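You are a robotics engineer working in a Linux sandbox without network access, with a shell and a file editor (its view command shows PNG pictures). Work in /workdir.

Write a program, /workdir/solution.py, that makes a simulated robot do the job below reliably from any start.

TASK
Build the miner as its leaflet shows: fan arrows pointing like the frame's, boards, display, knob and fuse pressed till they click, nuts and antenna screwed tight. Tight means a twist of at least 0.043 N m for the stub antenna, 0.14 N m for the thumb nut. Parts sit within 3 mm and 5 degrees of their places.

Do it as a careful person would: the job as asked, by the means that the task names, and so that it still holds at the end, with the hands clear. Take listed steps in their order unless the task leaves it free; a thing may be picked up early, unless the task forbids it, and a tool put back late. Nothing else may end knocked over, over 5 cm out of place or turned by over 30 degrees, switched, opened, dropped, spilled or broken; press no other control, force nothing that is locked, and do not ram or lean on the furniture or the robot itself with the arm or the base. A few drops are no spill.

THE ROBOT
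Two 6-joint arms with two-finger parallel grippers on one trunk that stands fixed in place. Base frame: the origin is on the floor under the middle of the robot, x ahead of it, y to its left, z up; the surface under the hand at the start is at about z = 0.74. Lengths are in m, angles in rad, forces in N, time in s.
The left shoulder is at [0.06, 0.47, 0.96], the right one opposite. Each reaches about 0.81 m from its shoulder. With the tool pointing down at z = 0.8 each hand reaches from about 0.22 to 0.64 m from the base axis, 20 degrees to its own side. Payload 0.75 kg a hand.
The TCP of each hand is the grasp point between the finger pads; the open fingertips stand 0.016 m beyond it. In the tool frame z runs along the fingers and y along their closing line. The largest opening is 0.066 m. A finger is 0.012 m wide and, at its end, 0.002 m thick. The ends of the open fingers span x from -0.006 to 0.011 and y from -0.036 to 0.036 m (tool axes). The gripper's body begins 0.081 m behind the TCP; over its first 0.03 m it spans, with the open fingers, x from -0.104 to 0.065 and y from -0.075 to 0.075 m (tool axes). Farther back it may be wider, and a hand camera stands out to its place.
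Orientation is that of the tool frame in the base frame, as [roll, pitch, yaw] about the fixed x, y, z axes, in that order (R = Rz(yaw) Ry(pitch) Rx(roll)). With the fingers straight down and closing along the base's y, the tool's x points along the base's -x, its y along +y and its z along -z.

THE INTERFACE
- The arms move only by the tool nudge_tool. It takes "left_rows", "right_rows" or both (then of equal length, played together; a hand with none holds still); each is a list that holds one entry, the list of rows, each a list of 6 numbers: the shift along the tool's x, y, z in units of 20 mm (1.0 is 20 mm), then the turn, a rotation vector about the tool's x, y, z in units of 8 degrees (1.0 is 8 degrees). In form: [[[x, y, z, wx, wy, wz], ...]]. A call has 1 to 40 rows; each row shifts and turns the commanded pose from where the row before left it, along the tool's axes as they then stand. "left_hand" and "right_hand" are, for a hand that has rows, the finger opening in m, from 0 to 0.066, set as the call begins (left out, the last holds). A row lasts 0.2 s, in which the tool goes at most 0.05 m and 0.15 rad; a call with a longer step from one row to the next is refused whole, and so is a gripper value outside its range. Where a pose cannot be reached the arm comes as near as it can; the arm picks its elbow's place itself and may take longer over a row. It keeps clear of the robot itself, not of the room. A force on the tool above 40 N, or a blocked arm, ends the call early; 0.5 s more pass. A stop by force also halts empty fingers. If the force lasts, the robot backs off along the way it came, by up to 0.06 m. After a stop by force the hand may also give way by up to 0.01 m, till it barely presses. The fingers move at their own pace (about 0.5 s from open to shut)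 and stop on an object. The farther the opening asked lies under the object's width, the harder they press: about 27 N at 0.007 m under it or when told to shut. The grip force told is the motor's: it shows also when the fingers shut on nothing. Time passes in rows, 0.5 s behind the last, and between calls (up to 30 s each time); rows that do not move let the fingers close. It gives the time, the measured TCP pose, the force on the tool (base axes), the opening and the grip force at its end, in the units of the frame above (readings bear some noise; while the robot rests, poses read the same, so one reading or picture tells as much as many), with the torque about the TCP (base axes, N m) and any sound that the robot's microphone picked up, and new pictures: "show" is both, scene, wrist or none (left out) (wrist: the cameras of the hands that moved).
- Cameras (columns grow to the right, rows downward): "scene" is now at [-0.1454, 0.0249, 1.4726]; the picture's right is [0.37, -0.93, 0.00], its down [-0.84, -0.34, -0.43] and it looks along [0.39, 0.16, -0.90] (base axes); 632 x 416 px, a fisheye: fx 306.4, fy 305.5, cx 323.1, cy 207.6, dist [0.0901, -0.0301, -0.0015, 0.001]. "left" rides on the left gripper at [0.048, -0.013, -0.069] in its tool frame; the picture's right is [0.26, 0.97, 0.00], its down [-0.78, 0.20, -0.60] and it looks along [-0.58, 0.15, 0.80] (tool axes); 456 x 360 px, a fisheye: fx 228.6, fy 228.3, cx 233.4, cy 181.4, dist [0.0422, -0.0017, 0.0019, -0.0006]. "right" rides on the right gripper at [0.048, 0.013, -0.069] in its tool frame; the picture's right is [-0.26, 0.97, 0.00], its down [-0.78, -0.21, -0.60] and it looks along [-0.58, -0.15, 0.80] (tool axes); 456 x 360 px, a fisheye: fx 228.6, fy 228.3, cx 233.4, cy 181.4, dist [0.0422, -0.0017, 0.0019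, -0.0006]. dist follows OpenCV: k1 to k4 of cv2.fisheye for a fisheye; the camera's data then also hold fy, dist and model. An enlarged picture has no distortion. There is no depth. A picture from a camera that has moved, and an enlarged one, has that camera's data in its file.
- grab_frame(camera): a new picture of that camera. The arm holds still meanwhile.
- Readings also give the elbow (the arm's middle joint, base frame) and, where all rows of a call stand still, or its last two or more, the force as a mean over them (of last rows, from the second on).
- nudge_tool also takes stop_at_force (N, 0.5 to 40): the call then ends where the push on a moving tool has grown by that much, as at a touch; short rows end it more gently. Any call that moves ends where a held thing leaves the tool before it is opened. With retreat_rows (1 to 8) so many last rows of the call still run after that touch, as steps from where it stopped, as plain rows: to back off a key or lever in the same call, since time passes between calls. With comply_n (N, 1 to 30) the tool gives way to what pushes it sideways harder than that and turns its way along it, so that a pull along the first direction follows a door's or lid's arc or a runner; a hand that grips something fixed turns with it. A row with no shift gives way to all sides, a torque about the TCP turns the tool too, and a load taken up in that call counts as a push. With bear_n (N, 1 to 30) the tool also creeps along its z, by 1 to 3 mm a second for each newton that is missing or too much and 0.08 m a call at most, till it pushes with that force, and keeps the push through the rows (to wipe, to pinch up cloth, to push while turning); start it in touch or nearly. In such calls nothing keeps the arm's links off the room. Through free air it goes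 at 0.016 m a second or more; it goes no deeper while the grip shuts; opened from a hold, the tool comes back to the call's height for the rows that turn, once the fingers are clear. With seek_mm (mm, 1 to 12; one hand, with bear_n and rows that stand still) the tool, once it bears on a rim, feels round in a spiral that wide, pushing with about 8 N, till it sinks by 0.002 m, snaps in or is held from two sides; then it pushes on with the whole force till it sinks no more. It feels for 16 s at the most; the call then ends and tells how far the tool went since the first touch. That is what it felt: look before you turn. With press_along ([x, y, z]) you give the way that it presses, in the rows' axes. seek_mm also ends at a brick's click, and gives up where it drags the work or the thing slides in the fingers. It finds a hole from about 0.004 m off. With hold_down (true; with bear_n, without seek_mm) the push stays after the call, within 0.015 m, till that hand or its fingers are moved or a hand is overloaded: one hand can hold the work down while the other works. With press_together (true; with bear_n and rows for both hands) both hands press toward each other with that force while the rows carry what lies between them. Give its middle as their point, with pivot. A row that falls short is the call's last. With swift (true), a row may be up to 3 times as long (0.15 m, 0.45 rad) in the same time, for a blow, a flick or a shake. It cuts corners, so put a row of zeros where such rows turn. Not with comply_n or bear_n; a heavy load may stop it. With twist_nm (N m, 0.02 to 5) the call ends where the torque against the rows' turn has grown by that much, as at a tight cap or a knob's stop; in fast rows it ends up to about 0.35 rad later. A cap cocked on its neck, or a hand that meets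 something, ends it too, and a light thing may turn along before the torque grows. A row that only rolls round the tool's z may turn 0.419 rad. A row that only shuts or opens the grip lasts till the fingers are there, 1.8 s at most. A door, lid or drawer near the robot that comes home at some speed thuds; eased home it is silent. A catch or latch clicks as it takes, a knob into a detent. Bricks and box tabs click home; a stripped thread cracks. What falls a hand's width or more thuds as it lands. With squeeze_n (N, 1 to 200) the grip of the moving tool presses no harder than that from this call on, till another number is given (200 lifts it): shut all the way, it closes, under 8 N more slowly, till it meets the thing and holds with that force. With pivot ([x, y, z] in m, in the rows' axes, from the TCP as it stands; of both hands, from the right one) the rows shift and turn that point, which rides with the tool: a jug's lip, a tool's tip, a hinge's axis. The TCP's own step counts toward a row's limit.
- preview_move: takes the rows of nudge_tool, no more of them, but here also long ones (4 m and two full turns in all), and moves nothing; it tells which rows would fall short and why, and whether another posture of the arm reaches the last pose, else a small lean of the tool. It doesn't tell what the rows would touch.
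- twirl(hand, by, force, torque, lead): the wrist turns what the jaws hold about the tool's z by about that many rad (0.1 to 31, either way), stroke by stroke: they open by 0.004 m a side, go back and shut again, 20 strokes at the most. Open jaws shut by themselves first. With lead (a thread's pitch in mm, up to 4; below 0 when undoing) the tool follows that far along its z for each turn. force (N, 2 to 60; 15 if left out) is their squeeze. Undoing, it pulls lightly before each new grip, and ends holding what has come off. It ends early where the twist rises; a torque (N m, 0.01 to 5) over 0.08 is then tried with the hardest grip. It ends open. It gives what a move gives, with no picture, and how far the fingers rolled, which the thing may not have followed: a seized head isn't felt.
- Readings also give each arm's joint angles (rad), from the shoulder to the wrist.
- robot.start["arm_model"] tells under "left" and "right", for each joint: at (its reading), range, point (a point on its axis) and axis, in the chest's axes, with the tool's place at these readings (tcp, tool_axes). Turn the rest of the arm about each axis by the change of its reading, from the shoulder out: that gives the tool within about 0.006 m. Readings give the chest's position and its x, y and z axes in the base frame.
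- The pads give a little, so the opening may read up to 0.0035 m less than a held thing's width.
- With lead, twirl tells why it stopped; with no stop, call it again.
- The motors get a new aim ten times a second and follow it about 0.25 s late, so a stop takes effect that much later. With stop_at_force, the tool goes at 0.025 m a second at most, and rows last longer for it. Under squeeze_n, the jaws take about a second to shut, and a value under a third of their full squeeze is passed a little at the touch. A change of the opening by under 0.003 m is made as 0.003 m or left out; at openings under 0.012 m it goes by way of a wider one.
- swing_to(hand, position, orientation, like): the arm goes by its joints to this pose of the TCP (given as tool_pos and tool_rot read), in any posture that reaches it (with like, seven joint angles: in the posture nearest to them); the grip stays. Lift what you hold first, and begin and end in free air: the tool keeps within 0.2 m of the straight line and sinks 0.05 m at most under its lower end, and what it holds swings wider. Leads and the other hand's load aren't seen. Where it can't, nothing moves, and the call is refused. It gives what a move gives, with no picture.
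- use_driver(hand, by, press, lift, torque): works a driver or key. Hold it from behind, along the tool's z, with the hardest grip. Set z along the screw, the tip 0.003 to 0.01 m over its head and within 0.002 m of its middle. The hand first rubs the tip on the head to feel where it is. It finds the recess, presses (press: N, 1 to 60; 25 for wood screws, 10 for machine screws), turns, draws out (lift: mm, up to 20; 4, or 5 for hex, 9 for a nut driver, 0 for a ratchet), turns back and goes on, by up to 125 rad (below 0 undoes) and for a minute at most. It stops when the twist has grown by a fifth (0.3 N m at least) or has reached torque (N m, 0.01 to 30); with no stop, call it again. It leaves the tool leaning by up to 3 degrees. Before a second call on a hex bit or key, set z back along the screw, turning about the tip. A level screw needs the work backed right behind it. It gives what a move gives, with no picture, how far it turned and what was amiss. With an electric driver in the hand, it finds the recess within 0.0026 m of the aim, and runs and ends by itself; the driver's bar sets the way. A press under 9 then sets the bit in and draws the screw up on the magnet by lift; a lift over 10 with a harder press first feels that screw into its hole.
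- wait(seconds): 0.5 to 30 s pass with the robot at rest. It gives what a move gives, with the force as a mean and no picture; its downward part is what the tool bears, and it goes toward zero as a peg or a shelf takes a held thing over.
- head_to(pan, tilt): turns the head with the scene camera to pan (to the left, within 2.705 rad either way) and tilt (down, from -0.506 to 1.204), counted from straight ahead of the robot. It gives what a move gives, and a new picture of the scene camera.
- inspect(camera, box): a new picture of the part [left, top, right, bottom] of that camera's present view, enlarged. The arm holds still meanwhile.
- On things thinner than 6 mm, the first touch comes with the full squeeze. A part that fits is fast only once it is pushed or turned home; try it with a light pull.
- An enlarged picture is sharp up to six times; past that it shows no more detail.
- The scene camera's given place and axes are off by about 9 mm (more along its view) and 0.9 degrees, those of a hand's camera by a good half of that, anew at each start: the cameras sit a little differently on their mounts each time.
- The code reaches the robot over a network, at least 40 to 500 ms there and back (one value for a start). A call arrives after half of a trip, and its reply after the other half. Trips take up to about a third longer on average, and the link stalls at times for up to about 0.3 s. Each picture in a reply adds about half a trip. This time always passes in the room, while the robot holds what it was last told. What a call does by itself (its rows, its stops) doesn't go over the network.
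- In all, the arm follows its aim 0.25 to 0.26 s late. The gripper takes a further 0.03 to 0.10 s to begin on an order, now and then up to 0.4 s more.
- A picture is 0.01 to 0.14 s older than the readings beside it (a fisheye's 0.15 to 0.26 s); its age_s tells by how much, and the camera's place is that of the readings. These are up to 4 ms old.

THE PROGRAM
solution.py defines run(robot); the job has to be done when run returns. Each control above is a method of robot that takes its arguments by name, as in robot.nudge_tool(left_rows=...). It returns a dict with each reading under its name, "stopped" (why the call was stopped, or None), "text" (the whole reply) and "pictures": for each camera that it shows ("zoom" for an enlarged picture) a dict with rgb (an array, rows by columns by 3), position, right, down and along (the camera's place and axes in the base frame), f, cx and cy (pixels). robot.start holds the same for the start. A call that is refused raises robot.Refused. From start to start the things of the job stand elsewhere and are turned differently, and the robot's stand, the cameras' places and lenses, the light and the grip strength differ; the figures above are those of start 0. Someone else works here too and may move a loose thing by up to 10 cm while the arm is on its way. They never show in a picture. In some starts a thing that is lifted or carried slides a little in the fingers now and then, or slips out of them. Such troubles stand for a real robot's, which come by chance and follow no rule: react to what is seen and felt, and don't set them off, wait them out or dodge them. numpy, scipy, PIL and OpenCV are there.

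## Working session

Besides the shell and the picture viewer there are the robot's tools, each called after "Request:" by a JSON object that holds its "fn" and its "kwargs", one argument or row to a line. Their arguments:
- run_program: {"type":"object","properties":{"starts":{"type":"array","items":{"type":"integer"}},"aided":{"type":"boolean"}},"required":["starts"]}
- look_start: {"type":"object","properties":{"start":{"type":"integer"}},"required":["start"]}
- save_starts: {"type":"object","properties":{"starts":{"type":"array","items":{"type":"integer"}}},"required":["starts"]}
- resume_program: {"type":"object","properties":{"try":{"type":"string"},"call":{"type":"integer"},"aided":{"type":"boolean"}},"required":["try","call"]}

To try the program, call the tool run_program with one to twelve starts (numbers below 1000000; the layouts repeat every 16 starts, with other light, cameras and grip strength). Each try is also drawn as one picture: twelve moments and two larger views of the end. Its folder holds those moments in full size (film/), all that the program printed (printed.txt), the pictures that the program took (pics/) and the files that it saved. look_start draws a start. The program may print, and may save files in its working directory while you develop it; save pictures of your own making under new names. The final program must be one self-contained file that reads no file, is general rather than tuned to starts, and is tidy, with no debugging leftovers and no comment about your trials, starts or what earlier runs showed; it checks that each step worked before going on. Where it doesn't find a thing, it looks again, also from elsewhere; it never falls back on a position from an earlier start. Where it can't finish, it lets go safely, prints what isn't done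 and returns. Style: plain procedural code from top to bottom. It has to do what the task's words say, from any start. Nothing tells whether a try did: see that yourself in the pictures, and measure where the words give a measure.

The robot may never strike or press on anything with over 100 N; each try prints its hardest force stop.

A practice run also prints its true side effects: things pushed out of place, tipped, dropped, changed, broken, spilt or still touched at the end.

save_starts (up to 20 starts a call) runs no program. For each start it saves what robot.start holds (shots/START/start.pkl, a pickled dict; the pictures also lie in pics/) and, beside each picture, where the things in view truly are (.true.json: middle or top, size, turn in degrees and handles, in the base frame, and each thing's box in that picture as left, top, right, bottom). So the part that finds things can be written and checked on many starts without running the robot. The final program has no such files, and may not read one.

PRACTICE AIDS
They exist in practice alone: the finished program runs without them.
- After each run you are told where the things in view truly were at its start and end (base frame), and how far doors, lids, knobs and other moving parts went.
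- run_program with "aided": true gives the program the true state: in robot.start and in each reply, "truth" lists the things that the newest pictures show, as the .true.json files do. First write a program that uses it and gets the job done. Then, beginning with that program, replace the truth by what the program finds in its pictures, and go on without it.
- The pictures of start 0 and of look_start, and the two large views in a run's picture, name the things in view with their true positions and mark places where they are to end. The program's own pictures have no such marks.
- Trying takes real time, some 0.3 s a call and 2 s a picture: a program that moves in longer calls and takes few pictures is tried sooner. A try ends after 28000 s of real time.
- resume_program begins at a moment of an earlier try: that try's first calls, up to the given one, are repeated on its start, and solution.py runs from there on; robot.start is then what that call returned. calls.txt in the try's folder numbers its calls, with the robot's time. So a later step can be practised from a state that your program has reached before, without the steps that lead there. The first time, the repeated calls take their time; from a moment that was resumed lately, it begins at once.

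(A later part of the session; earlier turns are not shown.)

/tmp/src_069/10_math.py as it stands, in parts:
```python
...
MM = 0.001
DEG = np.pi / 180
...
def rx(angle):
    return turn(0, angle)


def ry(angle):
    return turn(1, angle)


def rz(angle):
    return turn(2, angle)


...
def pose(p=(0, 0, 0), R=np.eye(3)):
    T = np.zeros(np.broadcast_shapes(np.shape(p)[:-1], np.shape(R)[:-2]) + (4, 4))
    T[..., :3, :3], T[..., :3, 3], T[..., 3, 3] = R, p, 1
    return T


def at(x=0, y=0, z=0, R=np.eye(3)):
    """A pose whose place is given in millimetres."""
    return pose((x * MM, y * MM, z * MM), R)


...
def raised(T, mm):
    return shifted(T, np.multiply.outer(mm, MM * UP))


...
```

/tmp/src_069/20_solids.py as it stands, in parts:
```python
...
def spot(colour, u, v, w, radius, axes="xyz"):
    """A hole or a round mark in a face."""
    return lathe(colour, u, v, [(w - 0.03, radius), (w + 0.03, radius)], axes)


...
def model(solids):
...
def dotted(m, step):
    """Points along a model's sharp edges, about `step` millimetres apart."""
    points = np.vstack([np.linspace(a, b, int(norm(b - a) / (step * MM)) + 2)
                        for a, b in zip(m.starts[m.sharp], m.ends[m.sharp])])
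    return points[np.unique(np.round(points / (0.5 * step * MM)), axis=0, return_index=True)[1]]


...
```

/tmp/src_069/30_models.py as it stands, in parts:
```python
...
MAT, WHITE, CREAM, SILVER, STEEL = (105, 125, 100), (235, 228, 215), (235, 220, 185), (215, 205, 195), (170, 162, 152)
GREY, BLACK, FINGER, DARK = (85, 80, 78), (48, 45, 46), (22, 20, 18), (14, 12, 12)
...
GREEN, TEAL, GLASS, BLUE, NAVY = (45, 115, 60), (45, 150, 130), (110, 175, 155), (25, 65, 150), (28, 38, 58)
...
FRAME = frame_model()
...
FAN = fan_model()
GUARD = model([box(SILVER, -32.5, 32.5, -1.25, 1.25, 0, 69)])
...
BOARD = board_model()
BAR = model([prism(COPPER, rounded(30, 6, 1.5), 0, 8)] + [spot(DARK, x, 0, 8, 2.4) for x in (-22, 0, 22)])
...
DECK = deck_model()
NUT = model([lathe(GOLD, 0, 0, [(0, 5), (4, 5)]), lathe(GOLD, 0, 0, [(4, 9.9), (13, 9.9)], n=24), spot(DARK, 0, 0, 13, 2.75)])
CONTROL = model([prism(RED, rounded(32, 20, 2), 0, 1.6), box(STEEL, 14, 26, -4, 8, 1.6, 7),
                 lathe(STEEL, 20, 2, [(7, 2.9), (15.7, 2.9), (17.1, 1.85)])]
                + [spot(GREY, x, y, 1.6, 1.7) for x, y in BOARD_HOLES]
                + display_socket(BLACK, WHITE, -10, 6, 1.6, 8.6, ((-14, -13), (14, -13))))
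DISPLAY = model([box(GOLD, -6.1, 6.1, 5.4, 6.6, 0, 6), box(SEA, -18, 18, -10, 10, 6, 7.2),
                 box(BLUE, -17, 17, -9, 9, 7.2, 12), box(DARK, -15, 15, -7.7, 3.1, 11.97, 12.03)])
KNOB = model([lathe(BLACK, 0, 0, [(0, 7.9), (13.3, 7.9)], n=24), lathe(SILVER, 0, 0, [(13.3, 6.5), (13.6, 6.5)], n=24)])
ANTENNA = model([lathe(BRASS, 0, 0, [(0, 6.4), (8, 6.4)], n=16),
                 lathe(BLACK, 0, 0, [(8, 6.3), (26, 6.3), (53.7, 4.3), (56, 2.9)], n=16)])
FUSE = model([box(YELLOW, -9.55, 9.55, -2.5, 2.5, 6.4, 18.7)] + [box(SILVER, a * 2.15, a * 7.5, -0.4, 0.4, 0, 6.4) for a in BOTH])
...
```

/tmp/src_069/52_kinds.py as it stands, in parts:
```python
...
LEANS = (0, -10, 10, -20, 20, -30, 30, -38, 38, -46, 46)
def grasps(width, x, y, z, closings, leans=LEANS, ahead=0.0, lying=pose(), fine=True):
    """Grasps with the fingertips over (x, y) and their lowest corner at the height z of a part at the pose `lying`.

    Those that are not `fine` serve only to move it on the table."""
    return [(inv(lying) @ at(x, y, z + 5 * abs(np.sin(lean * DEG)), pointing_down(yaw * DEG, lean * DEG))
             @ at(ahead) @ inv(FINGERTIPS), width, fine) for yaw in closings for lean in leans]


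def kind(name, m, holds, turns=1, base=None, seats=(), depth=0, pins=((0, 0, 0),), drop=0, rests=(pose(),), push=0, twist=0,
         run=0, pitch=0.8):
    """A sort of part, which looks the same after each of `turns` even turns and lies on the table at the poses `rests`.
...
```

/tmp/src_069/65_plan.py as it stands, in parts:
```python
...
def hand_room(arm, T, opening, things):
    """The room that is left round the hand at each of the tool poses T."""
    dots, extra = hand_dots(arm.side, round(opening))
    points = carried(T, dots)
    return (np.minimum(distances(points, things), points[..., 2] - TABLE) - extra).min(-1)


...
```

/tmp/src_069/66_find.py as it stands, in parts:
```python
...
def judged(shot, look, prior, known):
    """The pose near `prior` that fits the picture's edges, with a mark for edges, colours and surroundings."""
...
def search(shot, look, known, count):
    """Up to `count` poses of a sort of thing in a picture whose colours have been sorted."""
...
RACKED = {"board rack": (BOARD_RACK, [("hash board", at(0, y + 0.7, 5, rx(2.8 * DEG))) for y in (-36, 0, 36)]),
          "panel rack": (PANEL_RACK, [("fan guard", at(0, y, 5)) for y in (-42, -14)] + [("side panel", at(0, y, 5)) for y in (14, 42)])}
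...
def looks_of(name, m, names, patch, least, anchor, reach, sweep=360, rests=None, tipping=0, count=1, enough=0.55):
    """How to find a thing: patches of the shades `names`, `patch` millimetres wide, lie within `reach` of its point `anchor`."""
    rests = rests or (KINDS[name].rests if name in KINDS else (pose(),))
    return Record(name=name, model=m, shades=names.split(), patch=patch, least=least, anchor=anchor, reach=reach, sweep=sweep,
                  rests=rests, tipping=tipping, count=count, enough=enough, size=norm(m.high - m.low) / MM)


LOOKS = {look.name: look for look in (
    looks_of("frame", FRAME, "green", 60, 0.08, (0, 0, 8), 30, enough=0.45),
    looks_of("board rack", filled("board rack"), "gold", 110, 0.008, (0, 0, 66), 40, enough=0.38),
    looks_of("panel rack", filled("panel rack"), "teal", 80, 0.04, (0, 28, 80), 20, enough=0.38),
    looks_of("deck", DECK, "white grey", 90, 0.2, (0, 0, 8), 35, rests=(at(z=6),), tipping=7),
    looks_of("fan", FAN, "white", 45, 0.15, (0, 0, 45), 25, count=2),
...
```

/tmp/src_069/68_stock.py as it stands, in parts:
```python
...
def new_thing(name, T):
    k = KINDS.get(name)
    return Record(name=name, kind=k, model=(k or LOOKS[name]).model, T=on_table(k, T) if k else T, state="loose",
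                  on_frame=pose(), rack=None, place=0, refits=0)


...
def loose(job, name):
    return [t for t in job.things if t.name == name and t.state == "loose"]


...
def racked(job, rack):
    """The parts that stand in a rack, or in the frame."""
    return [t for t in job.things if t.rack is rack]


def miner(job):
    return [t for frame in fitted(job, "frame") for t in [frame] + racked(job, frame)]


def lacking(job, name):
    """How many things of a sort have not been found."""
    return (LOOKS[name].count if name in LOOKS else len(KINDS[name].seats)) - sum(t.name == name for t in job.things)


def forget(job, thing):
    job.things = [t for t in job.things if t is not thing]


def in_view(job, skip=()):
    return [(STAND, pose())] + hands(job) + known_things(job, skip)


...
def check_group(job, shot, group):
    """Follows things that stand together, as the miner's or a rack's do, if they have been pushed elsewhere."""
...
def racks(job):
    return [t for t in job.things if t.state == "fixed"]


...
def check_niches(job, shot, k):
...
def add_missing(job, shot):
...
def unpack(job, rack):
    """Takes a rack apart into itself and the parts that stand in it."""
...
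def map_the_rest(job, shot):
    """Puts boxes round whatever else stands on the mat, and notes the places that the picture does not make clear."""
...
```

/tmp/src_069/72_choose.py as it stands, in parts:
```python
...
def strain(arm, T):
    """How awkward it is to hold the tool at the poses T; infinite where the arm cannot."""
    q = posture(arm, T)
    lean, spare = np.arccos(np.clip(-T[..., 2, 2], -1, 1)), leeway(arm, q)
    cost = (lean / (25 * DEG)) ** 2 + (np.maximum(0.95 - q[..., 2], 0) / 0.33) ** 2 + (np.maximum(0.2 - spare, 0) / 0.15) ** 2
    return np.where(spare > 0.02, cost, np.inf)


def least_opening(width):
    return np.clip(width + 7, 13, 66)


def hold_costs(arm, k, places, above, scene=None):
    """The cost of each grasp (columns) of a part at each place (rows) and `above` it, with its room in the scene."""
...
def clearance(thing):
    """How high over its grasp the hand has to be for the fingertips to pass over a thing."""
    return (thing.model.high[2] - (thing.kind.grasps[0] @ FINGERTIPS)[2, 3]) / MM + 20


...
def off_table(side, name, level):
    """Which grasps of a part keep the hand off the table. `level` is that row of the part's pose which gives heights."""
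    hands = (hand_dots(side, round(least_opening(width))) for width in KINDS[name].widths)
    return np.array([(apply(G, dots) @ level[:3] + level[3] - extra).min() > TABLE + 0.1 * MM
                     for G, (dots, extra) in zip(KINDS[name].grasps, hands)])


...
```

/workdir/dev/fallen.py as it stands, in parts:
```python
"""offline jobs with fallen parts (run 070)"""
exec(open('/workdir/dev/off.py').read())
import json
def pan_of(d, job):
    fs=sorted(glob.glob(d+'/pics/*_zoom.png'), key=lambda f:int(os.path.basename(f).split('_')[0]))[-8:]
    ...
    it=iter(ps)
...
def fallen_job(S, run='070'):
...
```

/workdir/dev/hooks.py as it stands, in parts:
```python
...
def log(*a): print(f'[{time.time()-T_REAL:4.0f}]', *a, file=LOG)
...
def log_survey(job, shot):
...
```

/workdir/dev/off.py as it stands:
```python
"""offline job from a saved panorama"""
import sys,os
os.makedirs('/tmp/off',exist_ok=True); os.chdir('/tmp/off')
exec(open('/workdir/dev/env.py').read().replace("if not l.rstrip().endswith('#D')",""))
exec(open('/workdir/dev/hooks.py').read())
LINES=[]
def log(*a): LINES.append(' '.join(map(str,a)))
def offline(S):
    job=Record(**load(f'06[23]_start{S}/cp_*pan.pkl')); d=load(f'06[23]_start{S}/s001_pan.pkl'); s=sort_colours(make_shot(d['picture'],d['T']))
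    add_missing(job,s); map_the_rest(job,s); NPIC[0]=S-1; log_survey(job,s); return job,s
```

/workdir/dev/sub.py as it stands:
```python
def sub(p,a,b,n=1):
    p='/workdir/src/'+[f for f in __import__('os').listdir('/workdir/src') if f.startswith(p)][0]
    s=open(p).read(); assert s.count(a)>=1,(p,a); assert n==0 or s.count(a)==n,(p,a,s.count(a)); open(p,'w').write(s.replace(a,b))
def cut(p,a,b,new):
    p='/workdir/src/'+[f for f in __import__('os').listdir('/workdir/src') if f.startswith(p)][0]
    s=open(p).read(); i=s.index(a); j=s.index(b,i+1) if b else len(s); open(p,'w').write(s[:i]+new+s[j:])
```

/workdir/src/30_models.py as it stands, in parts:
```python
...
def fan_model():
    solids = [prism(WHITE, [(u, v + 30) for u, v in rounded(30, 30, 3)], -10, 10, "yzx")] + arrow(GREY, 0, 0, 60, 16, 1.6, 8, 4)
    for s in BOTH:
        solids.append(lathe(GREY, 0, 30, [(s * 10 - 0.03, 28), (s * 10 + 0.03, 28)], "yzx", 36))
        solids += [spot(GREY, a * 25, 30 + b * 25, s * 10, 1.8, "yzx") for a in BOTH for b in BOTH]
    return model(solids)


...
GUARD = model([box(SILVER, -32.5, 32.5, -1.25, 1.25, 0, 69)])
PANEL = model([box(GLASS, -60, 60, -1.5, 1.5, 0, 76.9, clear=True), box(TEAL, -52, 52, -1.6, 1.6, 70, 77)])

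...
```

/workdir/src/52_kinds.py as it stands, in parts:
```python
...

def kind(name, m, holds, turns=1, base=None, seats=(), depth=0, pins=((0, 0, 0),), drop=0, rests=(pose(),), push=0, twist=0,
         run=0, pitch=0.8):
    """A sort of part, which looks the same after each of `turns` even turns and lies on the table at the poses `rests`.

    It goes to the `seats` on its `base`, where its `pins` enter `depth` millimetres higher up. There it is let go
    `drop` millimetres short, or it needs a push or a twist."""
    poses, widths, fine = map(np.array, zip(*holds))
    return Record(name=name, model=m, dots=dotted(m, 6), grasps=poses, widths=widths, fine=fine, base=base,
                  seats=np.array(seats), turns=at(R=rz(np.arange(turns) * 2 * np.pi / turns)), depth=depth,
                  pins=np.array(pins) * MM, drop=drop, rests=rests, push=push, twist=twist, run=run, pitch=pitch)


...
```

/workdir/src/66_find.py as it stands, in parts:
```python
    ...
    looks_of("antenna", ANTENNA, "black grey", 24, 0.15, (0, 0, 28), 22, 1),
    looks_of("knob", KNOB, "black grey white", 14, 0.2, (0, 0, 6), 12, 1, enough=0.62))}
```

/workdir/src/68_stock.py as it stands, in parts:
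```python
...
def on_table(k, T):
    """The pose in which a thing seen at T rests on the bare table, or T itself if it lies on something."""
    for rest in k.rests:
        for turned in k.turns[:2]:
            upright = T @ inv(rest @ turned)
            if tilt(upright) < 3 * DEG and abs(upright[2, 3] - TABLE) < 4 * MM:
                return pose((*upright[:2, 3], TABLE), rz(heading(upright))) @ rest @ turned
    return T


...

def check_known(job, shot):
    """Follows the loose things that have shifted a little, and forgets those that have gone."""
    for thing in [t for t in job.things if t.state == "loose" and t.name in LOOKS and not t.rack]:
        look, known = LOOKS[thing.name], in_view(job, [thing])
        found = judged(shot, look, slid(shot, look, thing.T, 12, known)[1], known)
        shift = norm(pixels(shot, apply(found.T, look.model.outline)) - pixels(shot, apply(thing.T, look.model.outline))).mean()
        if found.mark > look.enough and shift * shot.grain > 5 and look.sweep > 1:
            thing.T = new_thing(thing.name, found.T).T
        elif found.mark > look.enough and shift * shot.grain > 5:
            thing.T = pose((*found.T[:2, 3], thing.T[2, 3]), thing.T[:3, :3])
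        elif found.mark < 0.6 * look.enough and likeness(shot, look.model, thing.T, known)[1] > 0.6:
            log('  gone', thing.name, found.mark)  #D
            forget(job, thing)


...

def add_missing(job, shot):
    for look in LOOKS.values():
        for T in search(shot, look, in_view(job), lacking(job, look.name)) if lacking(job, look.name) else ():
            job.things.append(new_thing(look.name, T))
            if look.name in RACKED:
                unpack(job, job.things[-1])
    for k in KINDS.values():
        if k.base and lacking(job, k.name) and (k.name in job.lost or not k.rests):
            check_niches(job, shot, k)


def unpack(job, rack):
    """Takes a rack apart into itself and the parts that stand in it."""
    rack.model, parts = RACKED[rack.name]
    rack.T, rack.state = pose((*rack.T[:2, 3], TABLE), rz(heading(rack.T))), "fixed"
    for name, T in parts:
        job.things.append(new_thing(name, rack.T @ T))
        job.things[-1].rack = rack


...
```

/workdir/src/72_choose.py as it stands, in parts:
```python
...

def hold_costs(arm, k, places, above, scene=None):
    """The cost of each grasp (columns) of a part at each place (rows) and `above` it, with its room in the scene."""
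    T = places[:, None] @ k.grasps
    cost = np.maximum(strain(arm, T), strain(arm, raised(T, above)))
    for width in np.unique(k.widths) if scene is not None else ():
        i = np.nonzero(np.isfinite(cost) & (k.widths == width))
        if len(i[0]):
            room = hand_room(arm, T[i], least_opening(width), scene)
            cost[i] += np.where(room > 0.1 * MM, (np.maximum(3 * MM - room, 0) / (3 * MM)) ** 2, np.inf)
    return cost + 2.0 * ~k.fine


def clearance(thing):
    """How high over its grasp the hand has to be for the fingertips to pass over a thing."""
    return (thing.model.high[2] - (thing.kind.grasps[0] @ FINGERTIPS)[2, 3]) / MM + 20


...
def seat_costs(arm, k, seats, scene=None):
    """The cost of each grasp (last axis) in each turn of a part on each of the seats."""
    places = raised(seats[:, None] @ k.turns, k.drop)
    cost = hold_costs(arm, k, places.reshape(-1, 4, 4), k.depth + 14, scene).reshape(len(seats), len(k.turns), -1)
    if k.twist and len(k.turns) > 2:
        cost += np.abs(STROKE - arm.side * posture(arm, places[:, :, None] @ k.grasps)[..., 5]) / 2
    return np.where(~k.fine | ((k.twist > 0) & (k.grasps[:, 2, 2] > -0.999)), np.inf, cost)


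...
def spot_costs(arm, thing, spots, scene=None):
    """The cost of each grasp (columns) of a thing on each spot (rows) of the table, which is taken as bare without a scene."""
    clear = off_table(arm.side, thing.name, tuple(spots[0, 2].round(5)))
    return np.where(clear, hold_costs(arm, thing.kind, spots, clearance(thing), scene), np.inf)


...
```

```bash
cd /workdir && python3 - <<'E'
exec(open('dev/sub.py').read())
# ---- models
sub('30','''        solids += [spot(GREY, a * 25, 30 + b * 25, s * 10, 1.8, "yzx") for a in BOTH for b in BOTH]
''','''        solids.append(spot(WHITE if s > 0 else TEAL, 0, 30, s * 10.05, 13.8, "yzx"))
        solids += [spot(GREY, a * 25, 30 + b * 25, s * 10, 1.8, "yzx") for a in BOTH for b in BOTH]
''')
sub('30','''PANEL = model(''','''GRILLE = model(GUARD.solids + [spot((MAT, SILVER)[n % 2], 0, 31.3, s * (1.25 + 0.02 * n), radius, "xzy")
                               for s in BOTH for n, radius in enumerate((27.7, 23, 20, 16.3, 13, 9.5))])
PANEL = model(''')
# ---- kinds
cut('52','def kind(',None,'''def kind(name, m, holds, turns=1, base=None, seats=(), depth=0, pins=((0, 0, 0),), drop=0, rests=(pose(),), falls=(), push=0,
         twist=0, run=0, pitch=0.8):
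    """A sort of part, which looks the same after each of `turns` even turns and is set down at the poses `rests`.

    It goes to the `seats` on its `base`, where its `pins` enter `depth` millimetres higher up. There it is let go
    `drop` millimetres short, or it needs a push or a twist. `falls` are the poses it may topple into, with their grasps."""
    holds = holds + [hold for lying, *grasp in falls for hold in grasps(*grasp, lying=lying, fine=False)]
    poses, widths, fine = map(np.array, zip(*holds))
    return Record(name=name, model=m, dots=dotted(m, 6), grasps=poses, widths=widths, fine=fine, base=base,
                  seats=np.array(seats), turns=at(R=rz(np.arange(turns) * 2 * np.pi / turns)), depth=depth,
                  pins=np.array(pins) * MM, drop=drop, rests=rests, falls=tuple(fall[0] for fall in falls), push=push,
                  twist=twist, run=run, pitch=pitch)


def on_side(y, z, angle=90):
    return at(0, y, z, rx(angle * DEG))


ALONG_X, ALONG_Y = (90, -90), (0, 180)
FUSE_FLAT, DISPLAY_AT_REST = on_side(12.5, 2.5), on_side(0, -2.1, 21.3)
FAN_ROLLS = [at(z=30, R=rx(a * DEG)) @ at(z=-30) for a in (0, 90, -90, 180)]
KINDS = {k.name: k for k in (
    kind("frame", FRAME, grasps(7.6, 0, 0, 9, ALONG_Y, LEANS[:5])),
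    kind("fan", FAN, grasps(20, 0, 0, 45, ALONG_X), 1, "frame", [at(a * 66.55, 0, 14) for a in BOTH], 70,
         ((0, -30, 0), (0, 30, 0)), drop=1,
         falls=[(at(-a * 30, 0, 10, ry(a * 90 * DEG)), 60, 0, 0, 5, ALONG_X + ALONG_Y) for a in BOTH]
         + [(rolled, 20, 0, 0, 45, ALONG_X) for rolled in FAN_ROLLS[1:]]),
    kind("fan guard", GUARD, grasps(2.5, 0, 0, 59, (0,), LEANS[:7]), 2, "frame",
         [at(a * 80.7, 0, 14, rz(90 * DEG)) for a in BOTH], 70, ((-32, 0, 0), (32, 0, 0)), drop=4, rests=(),
         falls=[(on_side(34.5, 1.25), 65, 0, 0, 0.3, ALONG_X)]),
    kind("hash board", BOARD, grasps(1.7, -11, 0, 51, ALONG_Y, LEANS[:5]), 1, "frame", [at(0, y, 10.5) for y in (0, 22, -22)], 36.4,
         ((-51, 0, 7), (51, 0, 7)), rests=(), push=34,
         falls=[(on_side(35.2, 10.9), 56.4, 17, 0, 5, ALONG_Y), (on_side(-35.2, 1.9, -88), 56.4, 17, 0, 0.5, ALONG_Y)]),
    kind("bus bar", BAR, grasps(12, 0, 0, 1.5, (0,)) + grasps(60, 0, 0, 1.5, (90,), fine=False), 2, "frame",
         [at(a * 30, 0, 74.8, rz(90 * DEG)) for a in BOTH], 7.7, ((-22, 0, 0), (22, 0, 0)),
         falls=[(on_side(4, 6), 8, a * 23, 0, 3, ALONG_Y) for a in BOTH]),
    kind("side panel", PANEL, grasps(3.2, 0, 0, 63, (0,), LEANS[:9]), 2, "frame", [at(0, a * 39.5, 6.2) for a in BOTH], 77.8,
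         ((-60, 0, 0), (60, 0, 0)), drop=2, rests=()),
    kind("deck", DECK, grasps(7.6, 0, 30, 14, ALONG_Y), 1, "frame", [at(0, 0, 84)], 8.4, ((-70, -38, 0), (70, 38, 0))),
    kind("thumb nut", NUT, grasps(19.8, 0, 0, 5.5, (0,), ahead=1.5), 18, "deck", [at(a * 70, a * 38, 2) for a in BOTH], 6.4,
         twist=0.14, run=36),
    kind("control board", CONTROL, grasps(6, -10, 6, 2.6, ALONG_Y, LEANS[:7]) + grasps(16.4, -10, 6, 2.6, ALONG_X, fine=False)
         + grasps(6, -10, 6, 2.6, ALONG_Y, LEANS[7:], fine=False), 1, "deck", [at(-6, -16, 8.4)], 4.1,
         ((-28, 16, 0), (28, -16, 0)), push=30),
    kind("display", DISPLAY, grasps(36, 0, 3, 4.5, ALONG_X) + grasps(20, 0, -2.8, 1.5, ALONG_Y, lying=DISPLAY_AT_REST, fine=False),
         1, "control board", [at(-10, 0, 3.2)], 5.6, ((-6, 6, 0), (6, 6, 0)), rests=(DISPLAY_AT_REST,), push=30,
         falls=[(on_side(0, 12, 180), 20, 0, 0, 1.5, ALONG_Y)]),
    kind("knob", KNOB, grasps(15.8, 0, 0, 3, (0,), ahead=1), 18, "control board", [at(20, 2, 8)], 9.1, push=30),
    kind("antenna", ANTENNA, grasps(12.6, 0, 0, 11, (0,), ahead=1.5), 18, "deck", [at(-64, 24, 5)], 5.3, twist=0.043, run=18,
         falls=[(on_side(20, 6.4), 12.6, 0, 3, 2, ALONG_X)]),
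    kind("fuse", FUSE, grasps(5, 0, 0, 9, (0,), LEANS[:5]) + grasps(19.1, 0, 0, 9, (90,), LEANS[:5])
         + grasps(19.1, 0, -0.5, 0.9, ALONG_X, lying=FUSE_FLAT) + grasps(18.7, 0, 3, 0.7, ALONG_Y, lying=FUSE_FLAT, fine=False),
         2, "deck", [at(59, -22, 5.5)], 6.5, ((-7, 0, 0), (7, 0, 0)), rests=(FUSE_FLAT,), push=30))}

''')
# ---- looks
sub('66','''    looks_of("knob", KNOB, "black grey white", 14, 0.2, (0, 0, 6), 12, 1, enough=0.62))}
''','''    looks_of("knob", KNOB, "black grey white", 14, 0.2, (0, 0, 6), 12, 1, enough=0.62))}
FALLEN_LOOKS = {look.name: look for look in (
    looks_of("fan", FAN, "white", 45, 0.1, (0, 0, 30), 35, rests=(pose(), *KINDS["fan"].falls[:2]), tipping=4, count=2),
    looks_of("fan guard", GRILLE, "white grey", 50, 0.2, (0, 0, 2), 30, rests=KINDS["fan guard"].falls, tipping=6, enough=0.45),
    looks_of("hash board", BOARD, "blue", 60, 0.1, (0, 0, 11), 40, rests=KINDS["hash board"].falls, tipping=9, enough=0.45),
    looks_of("bus bar", BAR, "orange", 30, 0.08, (0, 0, 8), 20, 180, (pose(), KINDS["bus bar"].falls[0]), 2, 2),
    looks_of("display", DISPLAY, "blue", 24, 0.06, (0, 0, 7), 10, rests=(DISPLAY_AT_REST, *KINDS["display"].falls), tipping=2),
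    looks_of("antenna", ANTENNA, "black grey", 24, 0.15, (0, 0, 15), 30, rests=(pose(), *KINDS["antenna"].falls)))}
''')
sub('68','    for rest in k.rests:','    for rest in k.rests + k.falls:')
cut('68','def check_known(','        found = judged(','''def look_for(job, name):
    """How to find a thing. One that has been lost may also have toppled."""
    return FALLEN_LOOKS.get(name, LOOKS.get(name)) if name in job.lost else LOOKS.get(name)


def check_known(job, shot):
    """Follows the loose things that have shifted a little, and forgets those that have gone."""
    for thing in [t for t in job.things if t.state == "loose" and look_for(job, t.name) and not t.rack]:
        look, known = look_for(job, thing.name), in_view(job, [thing])
''')
cut('68','def add_missing(','def unpack(','''def add_missing(job, shot):
    for k in KINDS.values():
        if k.base and lacking(job, k.name) and (k.name in job.lost or not k.rests):
            check_niches(job, shot, k)
    for name in dict.fromkeys([*LOOKS, *job.lost]):
        look = look_for(job, name)
        for T in search(shot, look, in_view(job), lacking(job, name)) if look and lacking(job, name) else ():
            job.things.append(new_thing(name, T))
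            if name in RACKED:
                unpack(job, job.things[-1])


''')
# ---- planner
cut('72','def hold_costs(','def clearance(','''def hold_costs(arm, k, places, above, scene=None, usable=True):
    """The cost of each grasp (columns) of a part at each place (rows) and `above` it, with its room in the scene."""
    cost = np.full((len(places), len(k.grasps)), np.inf)
    for g in np.flatnonzero(usable & ((places[:, 2, :3] @ k.grasps[:, :3, 2].T).min(0) < -0.4)):
        T = places @ k.grasps[g]
        cost[:, g] = strain(arm, np.array([T, raised(T, above)])).max(0)
    for width in np.unique(k.widths) if scene is not None else ():
        i, g = np.nonzero(np.isfinite(cost) & (k.widths == width))
        if len(i):
            room = hand_room(arm, places[i] @ k.grasps[g], least_opening(width), scene)
            cost[i, g] += np.where(room > 0.1 * MM, (np.maximum(3 * MM - room, 0) / (3 * MM)) ** 2, np.inf)
    return cost + 2.0 * ~k.fine


''')
sub('72','''    cost = hold_costs(arm, k, places.reshape(-1, 4, 4), k.depth + 14, scene).reshape(len(seats), len(k.turns), -1)
''','''    usable = k.fine & ((k.twist == 0) | (k.grasps[:, 2, 2] < -0.999))
    cost = hold_costs(arm, k, places.reshape(-1, 4, 4), k.depth + 14, scene, usable).reshape(len(seats), len(k.turns), -1)
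''')
sub('72','''    return np.where(~k.fine | ((k.twist > 0) & (k.grasps[:, 2, 2] > -0.999)), np.inf, cost)
''','''    return cost
''')
sub('72','''    clear = off_table(arm.side, thing.name, tuple(spots[0, 2].round(5)))
    return np.where(clear, hold_costs(arm, thing.kind, spots, clearance(thing), scene), np.inf)
''','''    return hold_costs(arm, thing.kind, spots, clearance(thing), scene, off_table(arm.side, thing.name, tuple(spots[0, 2].round(5))))
''')
E
cat > /tmp/t1.py <<'E'
exec(open('/workdir/dev/fallen.py').read())
for S in map(int,sys.argv[1:]):
    job,s=fallen_job(S); LINES.clear()
    txt=open(f'/workdir/runs/070_start{S}/log.txt').read()
    names=[l.split('DROPPED ')[1].split(' [')[0] for l in txt.split('\n') if 'DROPPED' in l]
    prev={}
    for n in names:
        c=loose(job,n)
        if n in('hash board','fan guard','side panel'): c=sorted(c,key=lambda t:t.T[0,3])
        forget(job,c[0]); job.lost.append(n)
    t=time.time()
    for g in [[r]+racked(job,r) for r in racks(job)]+[miner(job)]: check_group(job,s,g)
    check_known(job,s); add_missing(job,s); map_the_rest(job,s); NPIC[0]=S-1; log_survey(job,s)
    print(S,round(time.time()-t)); print('\n'.join(l[:140] for l in LINES if any(n in l for n in ('fan','hash','bus','displ','antenna','survey')) and 'niche' not in l))
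    pickle.dump(vars(job),open(f'/tmp/off/fall{S}.pkl','wb'))
E
export OMP_NUM_THREADS=1; (python3 /tmp/t1.py 81 82 > /tmp/a.txt 2>&1 &  python3 /tmp/t1.py 83 87 > /tmp/b.txt 2>&1; wait); cat /tmp/a.txt /tmp/b.txt | sed -E 's/ +/ /g'
```

```text
81 16
 seen fan [588.73 350.63 740.79] 180 0 [0.78 0.77 0.8 1. 0.96]
 seen fan [309.92 312.35 740.63] 91 0 [0.73 0.67 0.81 1. 0.88]
 seen fan [505.35 305.59 751.93] 163 92 [0.48 0.36 0.64 1. 0.96]
 seen bus bar [ 450.43 -152.68 740.13] 46 1 [0.85 0.92 0.78 1. 0.96]
 seen bus bar [ 269.84 -529.91 740.43] 135 3 [0.82 0.87 0.77 1. 0.93]
 seen display [ 371.72 -322. 752.29] 152 179 [0.7 0.7 0.71 1. 0.88]
 seen fan guard [486.69 343.47 743.76] 0 90 [0.75 0.85 0.66 1. 0.99]
 survey lacking ['control cradle'] scenery 6 strange 2 blind 69
82 20
 seen fan [377.41 508.53 741.27] -137 0 [0.76 0.72 0.81 1. 0.99]
 seen fan [405.48 401.16 751.84] -107 90 [0.73 0.82 0.64 1. 0.97]
 seen fan [405.47 401.14 751.87] -107 90 [0.73 0.82 0.64 1. 0.97]
 seen fan [297.73 341.84 753.64] 155 93 [0.48 0.38 0.61 1. 0.91]
 seen bus bar [ 425.02 -102.88 747.24] -1 84 [0.84 0.72 0.98 1. 0.7 ]
 seen bus bar [ 269.91 -128.2 740.2 ] 45 1 [0.84 0.91 0.78 1. 0.96]
 seen display [ 579.68 -449.88 752.07] -45 180 [0.74 0.71 0.77 1. 0.93]
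 seen antenna [ 348.72 -349.55 740.04] -66 0 [0.86 0.9 0.82 1. 1. ]
 seen antenna [315.41 107.08 746.46] -152 90 [0.48 0.37 0.84 0.43 0.96]
 seen antenna [258.78 203.88 746.46] 103 90 [0.44 0.46 0.55 0.5 0.91]
 seen antenna [583.75 434.36 746.47] 103 90 [0.43 0.29 0.65 1. 0.4 ]
 seen antenna [591.57 429.35 746.46] -154 90 [0.4 0.36 0.45 1. 0.38]
 seen antenna [314.52 361.65 746.47] -91 90 [0.33 0.48 0.23 1. 0.44]
 seen fan guard [305.92 348.83 744.58] -134 90 [0.78 0.84 0.73 1. 0.99]
 survey lacking [] scenery 4 strange 1 blind 55
83 22
 seen fan [469.03 508.08 740.81] -180 0 [0.81 0.79 0.82 1. 0.97]
 seen fan [587.87 449.08 740.17] 180 0 [0.77 0.77 0.78 1. 0.97]
 seen fan [478.83 103.11 751.16] 148 91 [0.49 0.38 0.64 0.98 0.89]
 seen fan [644.7 250.57 760.8 ] -74 95 [0.43 0.25 0.73 1. 0.34]
 seen bus bar [ 547.68 -249.54 746.42] 67 89 [0.96 0.96 0.96 1. 0.95]
 seen bus bar [ 391.6 -443.12 746.26] 143 91 [0.93 0.93 0.92 1. 0.93]
 seen antenna [ 547.09 -351.34 740.04] -125 0 [0.82 0.87 0.76 1. 1. ]
 seen antenna [319.19 273.11 746.47] 55 90 [0.47 0.37 0.65 0.84 0.5 ]
 seen antenna [247.71 217.52 746.48] 44 90 [0.41 0.4 0.43 1. 0.56]
 seen antenna [327.61 500.53 740.14] -103 1 [0.39 0.3 0.52 1. 0.31]
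 seen antenna [ 597.79 -447.12 746.68] 29 90 [0.37 0.28 0.49 1. 0.51]
 seen antenna [504.09 163.95 746.47] -41 90 [0.33 0.5 0.22 1. 0.5 ]
 seen fan guard [492.09 167.33 741.72] 0 90 [0.79 0.87 0.73 1. 0.96]
 survey lacking ['deck'] scenery 6 strange 3 blind 66
87 15
 seen fan [329.54 393.26 753.17] 177 90 [0.79 0.82 0.77 1. 0.97]
 seen fan [667.14 410.23 752.68] 129 90 [0.75 0.73 0.78 0.99 0.82]
 seen fan [507.54 112.14 751.45] -150 91 [0.48 0.35 0.66 1. 0.87]
 seen bus bar [ 569.52 -229.21 740.35] 135 2 [0.8 0.86 0.75 1. 0.95]
 seen bus bar [385.49 50.36 746.49] 91 92 [0.74 0.73 0.97 0.53 0.87]
 seen display [384.37 -46.5 752.28] -25 179 [0.73 0.75 0.72 1. 0.95]
 seen antenna [ 273.76 -331.48 740.02] 169 0 [0.83 0.87 0.8 1. 0.96]
 seen antenna [269.22 60.4 740.02] -45 0 [0.61 0.63 0.83 0.37 0.26]
 seen antenna [683.29 485.89 746.47] -66 90 [0.5 0.36 0.69 1. 0.39]
 seen antenna [502.7 142.44 746.46] -41 90 [0.37 0.47 0.29 1. 0.47]
 seen antenna [368.21 201.37 746.46] -104 90 [0.3 0.27 1. 0.18 0.95]
 survey lacking [] scenery 6 strange 3 blind 57
```

```bash
cd /workdir && wc -l src/*.py && ls dev
```

```text
   136 src/10_math.py
   100 src/20_solids.py
   143 src/30_models.py
   207 src/40_vision.py
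    79 src/50_kin.py
    67 src/52_kinds.py
   184 src/55_motion.py
   113 src/60_sight.py
    55 src/62_locate.py
   167 src/65_plan.py
   208 src/66_find.py
   189 src/68_stock.py
    78 src/70_start.py
   241 src/72_choose.py
   439 src/75_handle.py
   167 src/80_job.py
  2573 total
Tdc.pkl
Tsmall.pkl
all.sh
an1.py
an2.py
an3.py
base0.py
cal011.pkl
cal1.py
cal2.py
calset.py
crop.py
det.py
env.py
errmodel.py
ev.sh
fallen.py
fing1.py
fing2.py
fing3.py
fit_board.py
fit_frame.py
gauge008.pkl
hooks.py
lg.sh
lib.py
lint.py
m.jpg
m1.jpg
m2.jpg
mem.py
mont.py
off.py
par_antenna.pkl
par_board.pkl
par_ctrl.pkl
par_deck.pkl
par_display.pkl
par_fingers.pkl
par_frame.pkl
par_frame2.pkl
par_fuse.pkl
par_guard.pkl
par_holder.pkl
par_knob.pkl
par_nut.pkl
par_panel.pkl
par_rack1.pkl
par_rack2.pkl
pmodels.py
prof.py
r1.py
reach1.py
rect.py
reloc.py
sag.py
sfm.py
sfm008.pkl
sfm009.log
sfm009.pkl
sh.py
sim.py
sub.py
survey.py
t_cal.py
t_drop.py
t_fan.py
t_ins.py
t_l0.py
t_pan.py
t_steer.py
t_tq.py
t_views.py
top0.png
top1.png
top10.png
top11.png
top12.png
top13.png
top14.png
top15.png
top2.png
top3.png
top4.png
top5.png
top6.png
top7.png
top8.png
top9.png
tops0.jpg
tops1.jpg
tops2.jpg
tops3.jpg
truth.pkl
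```

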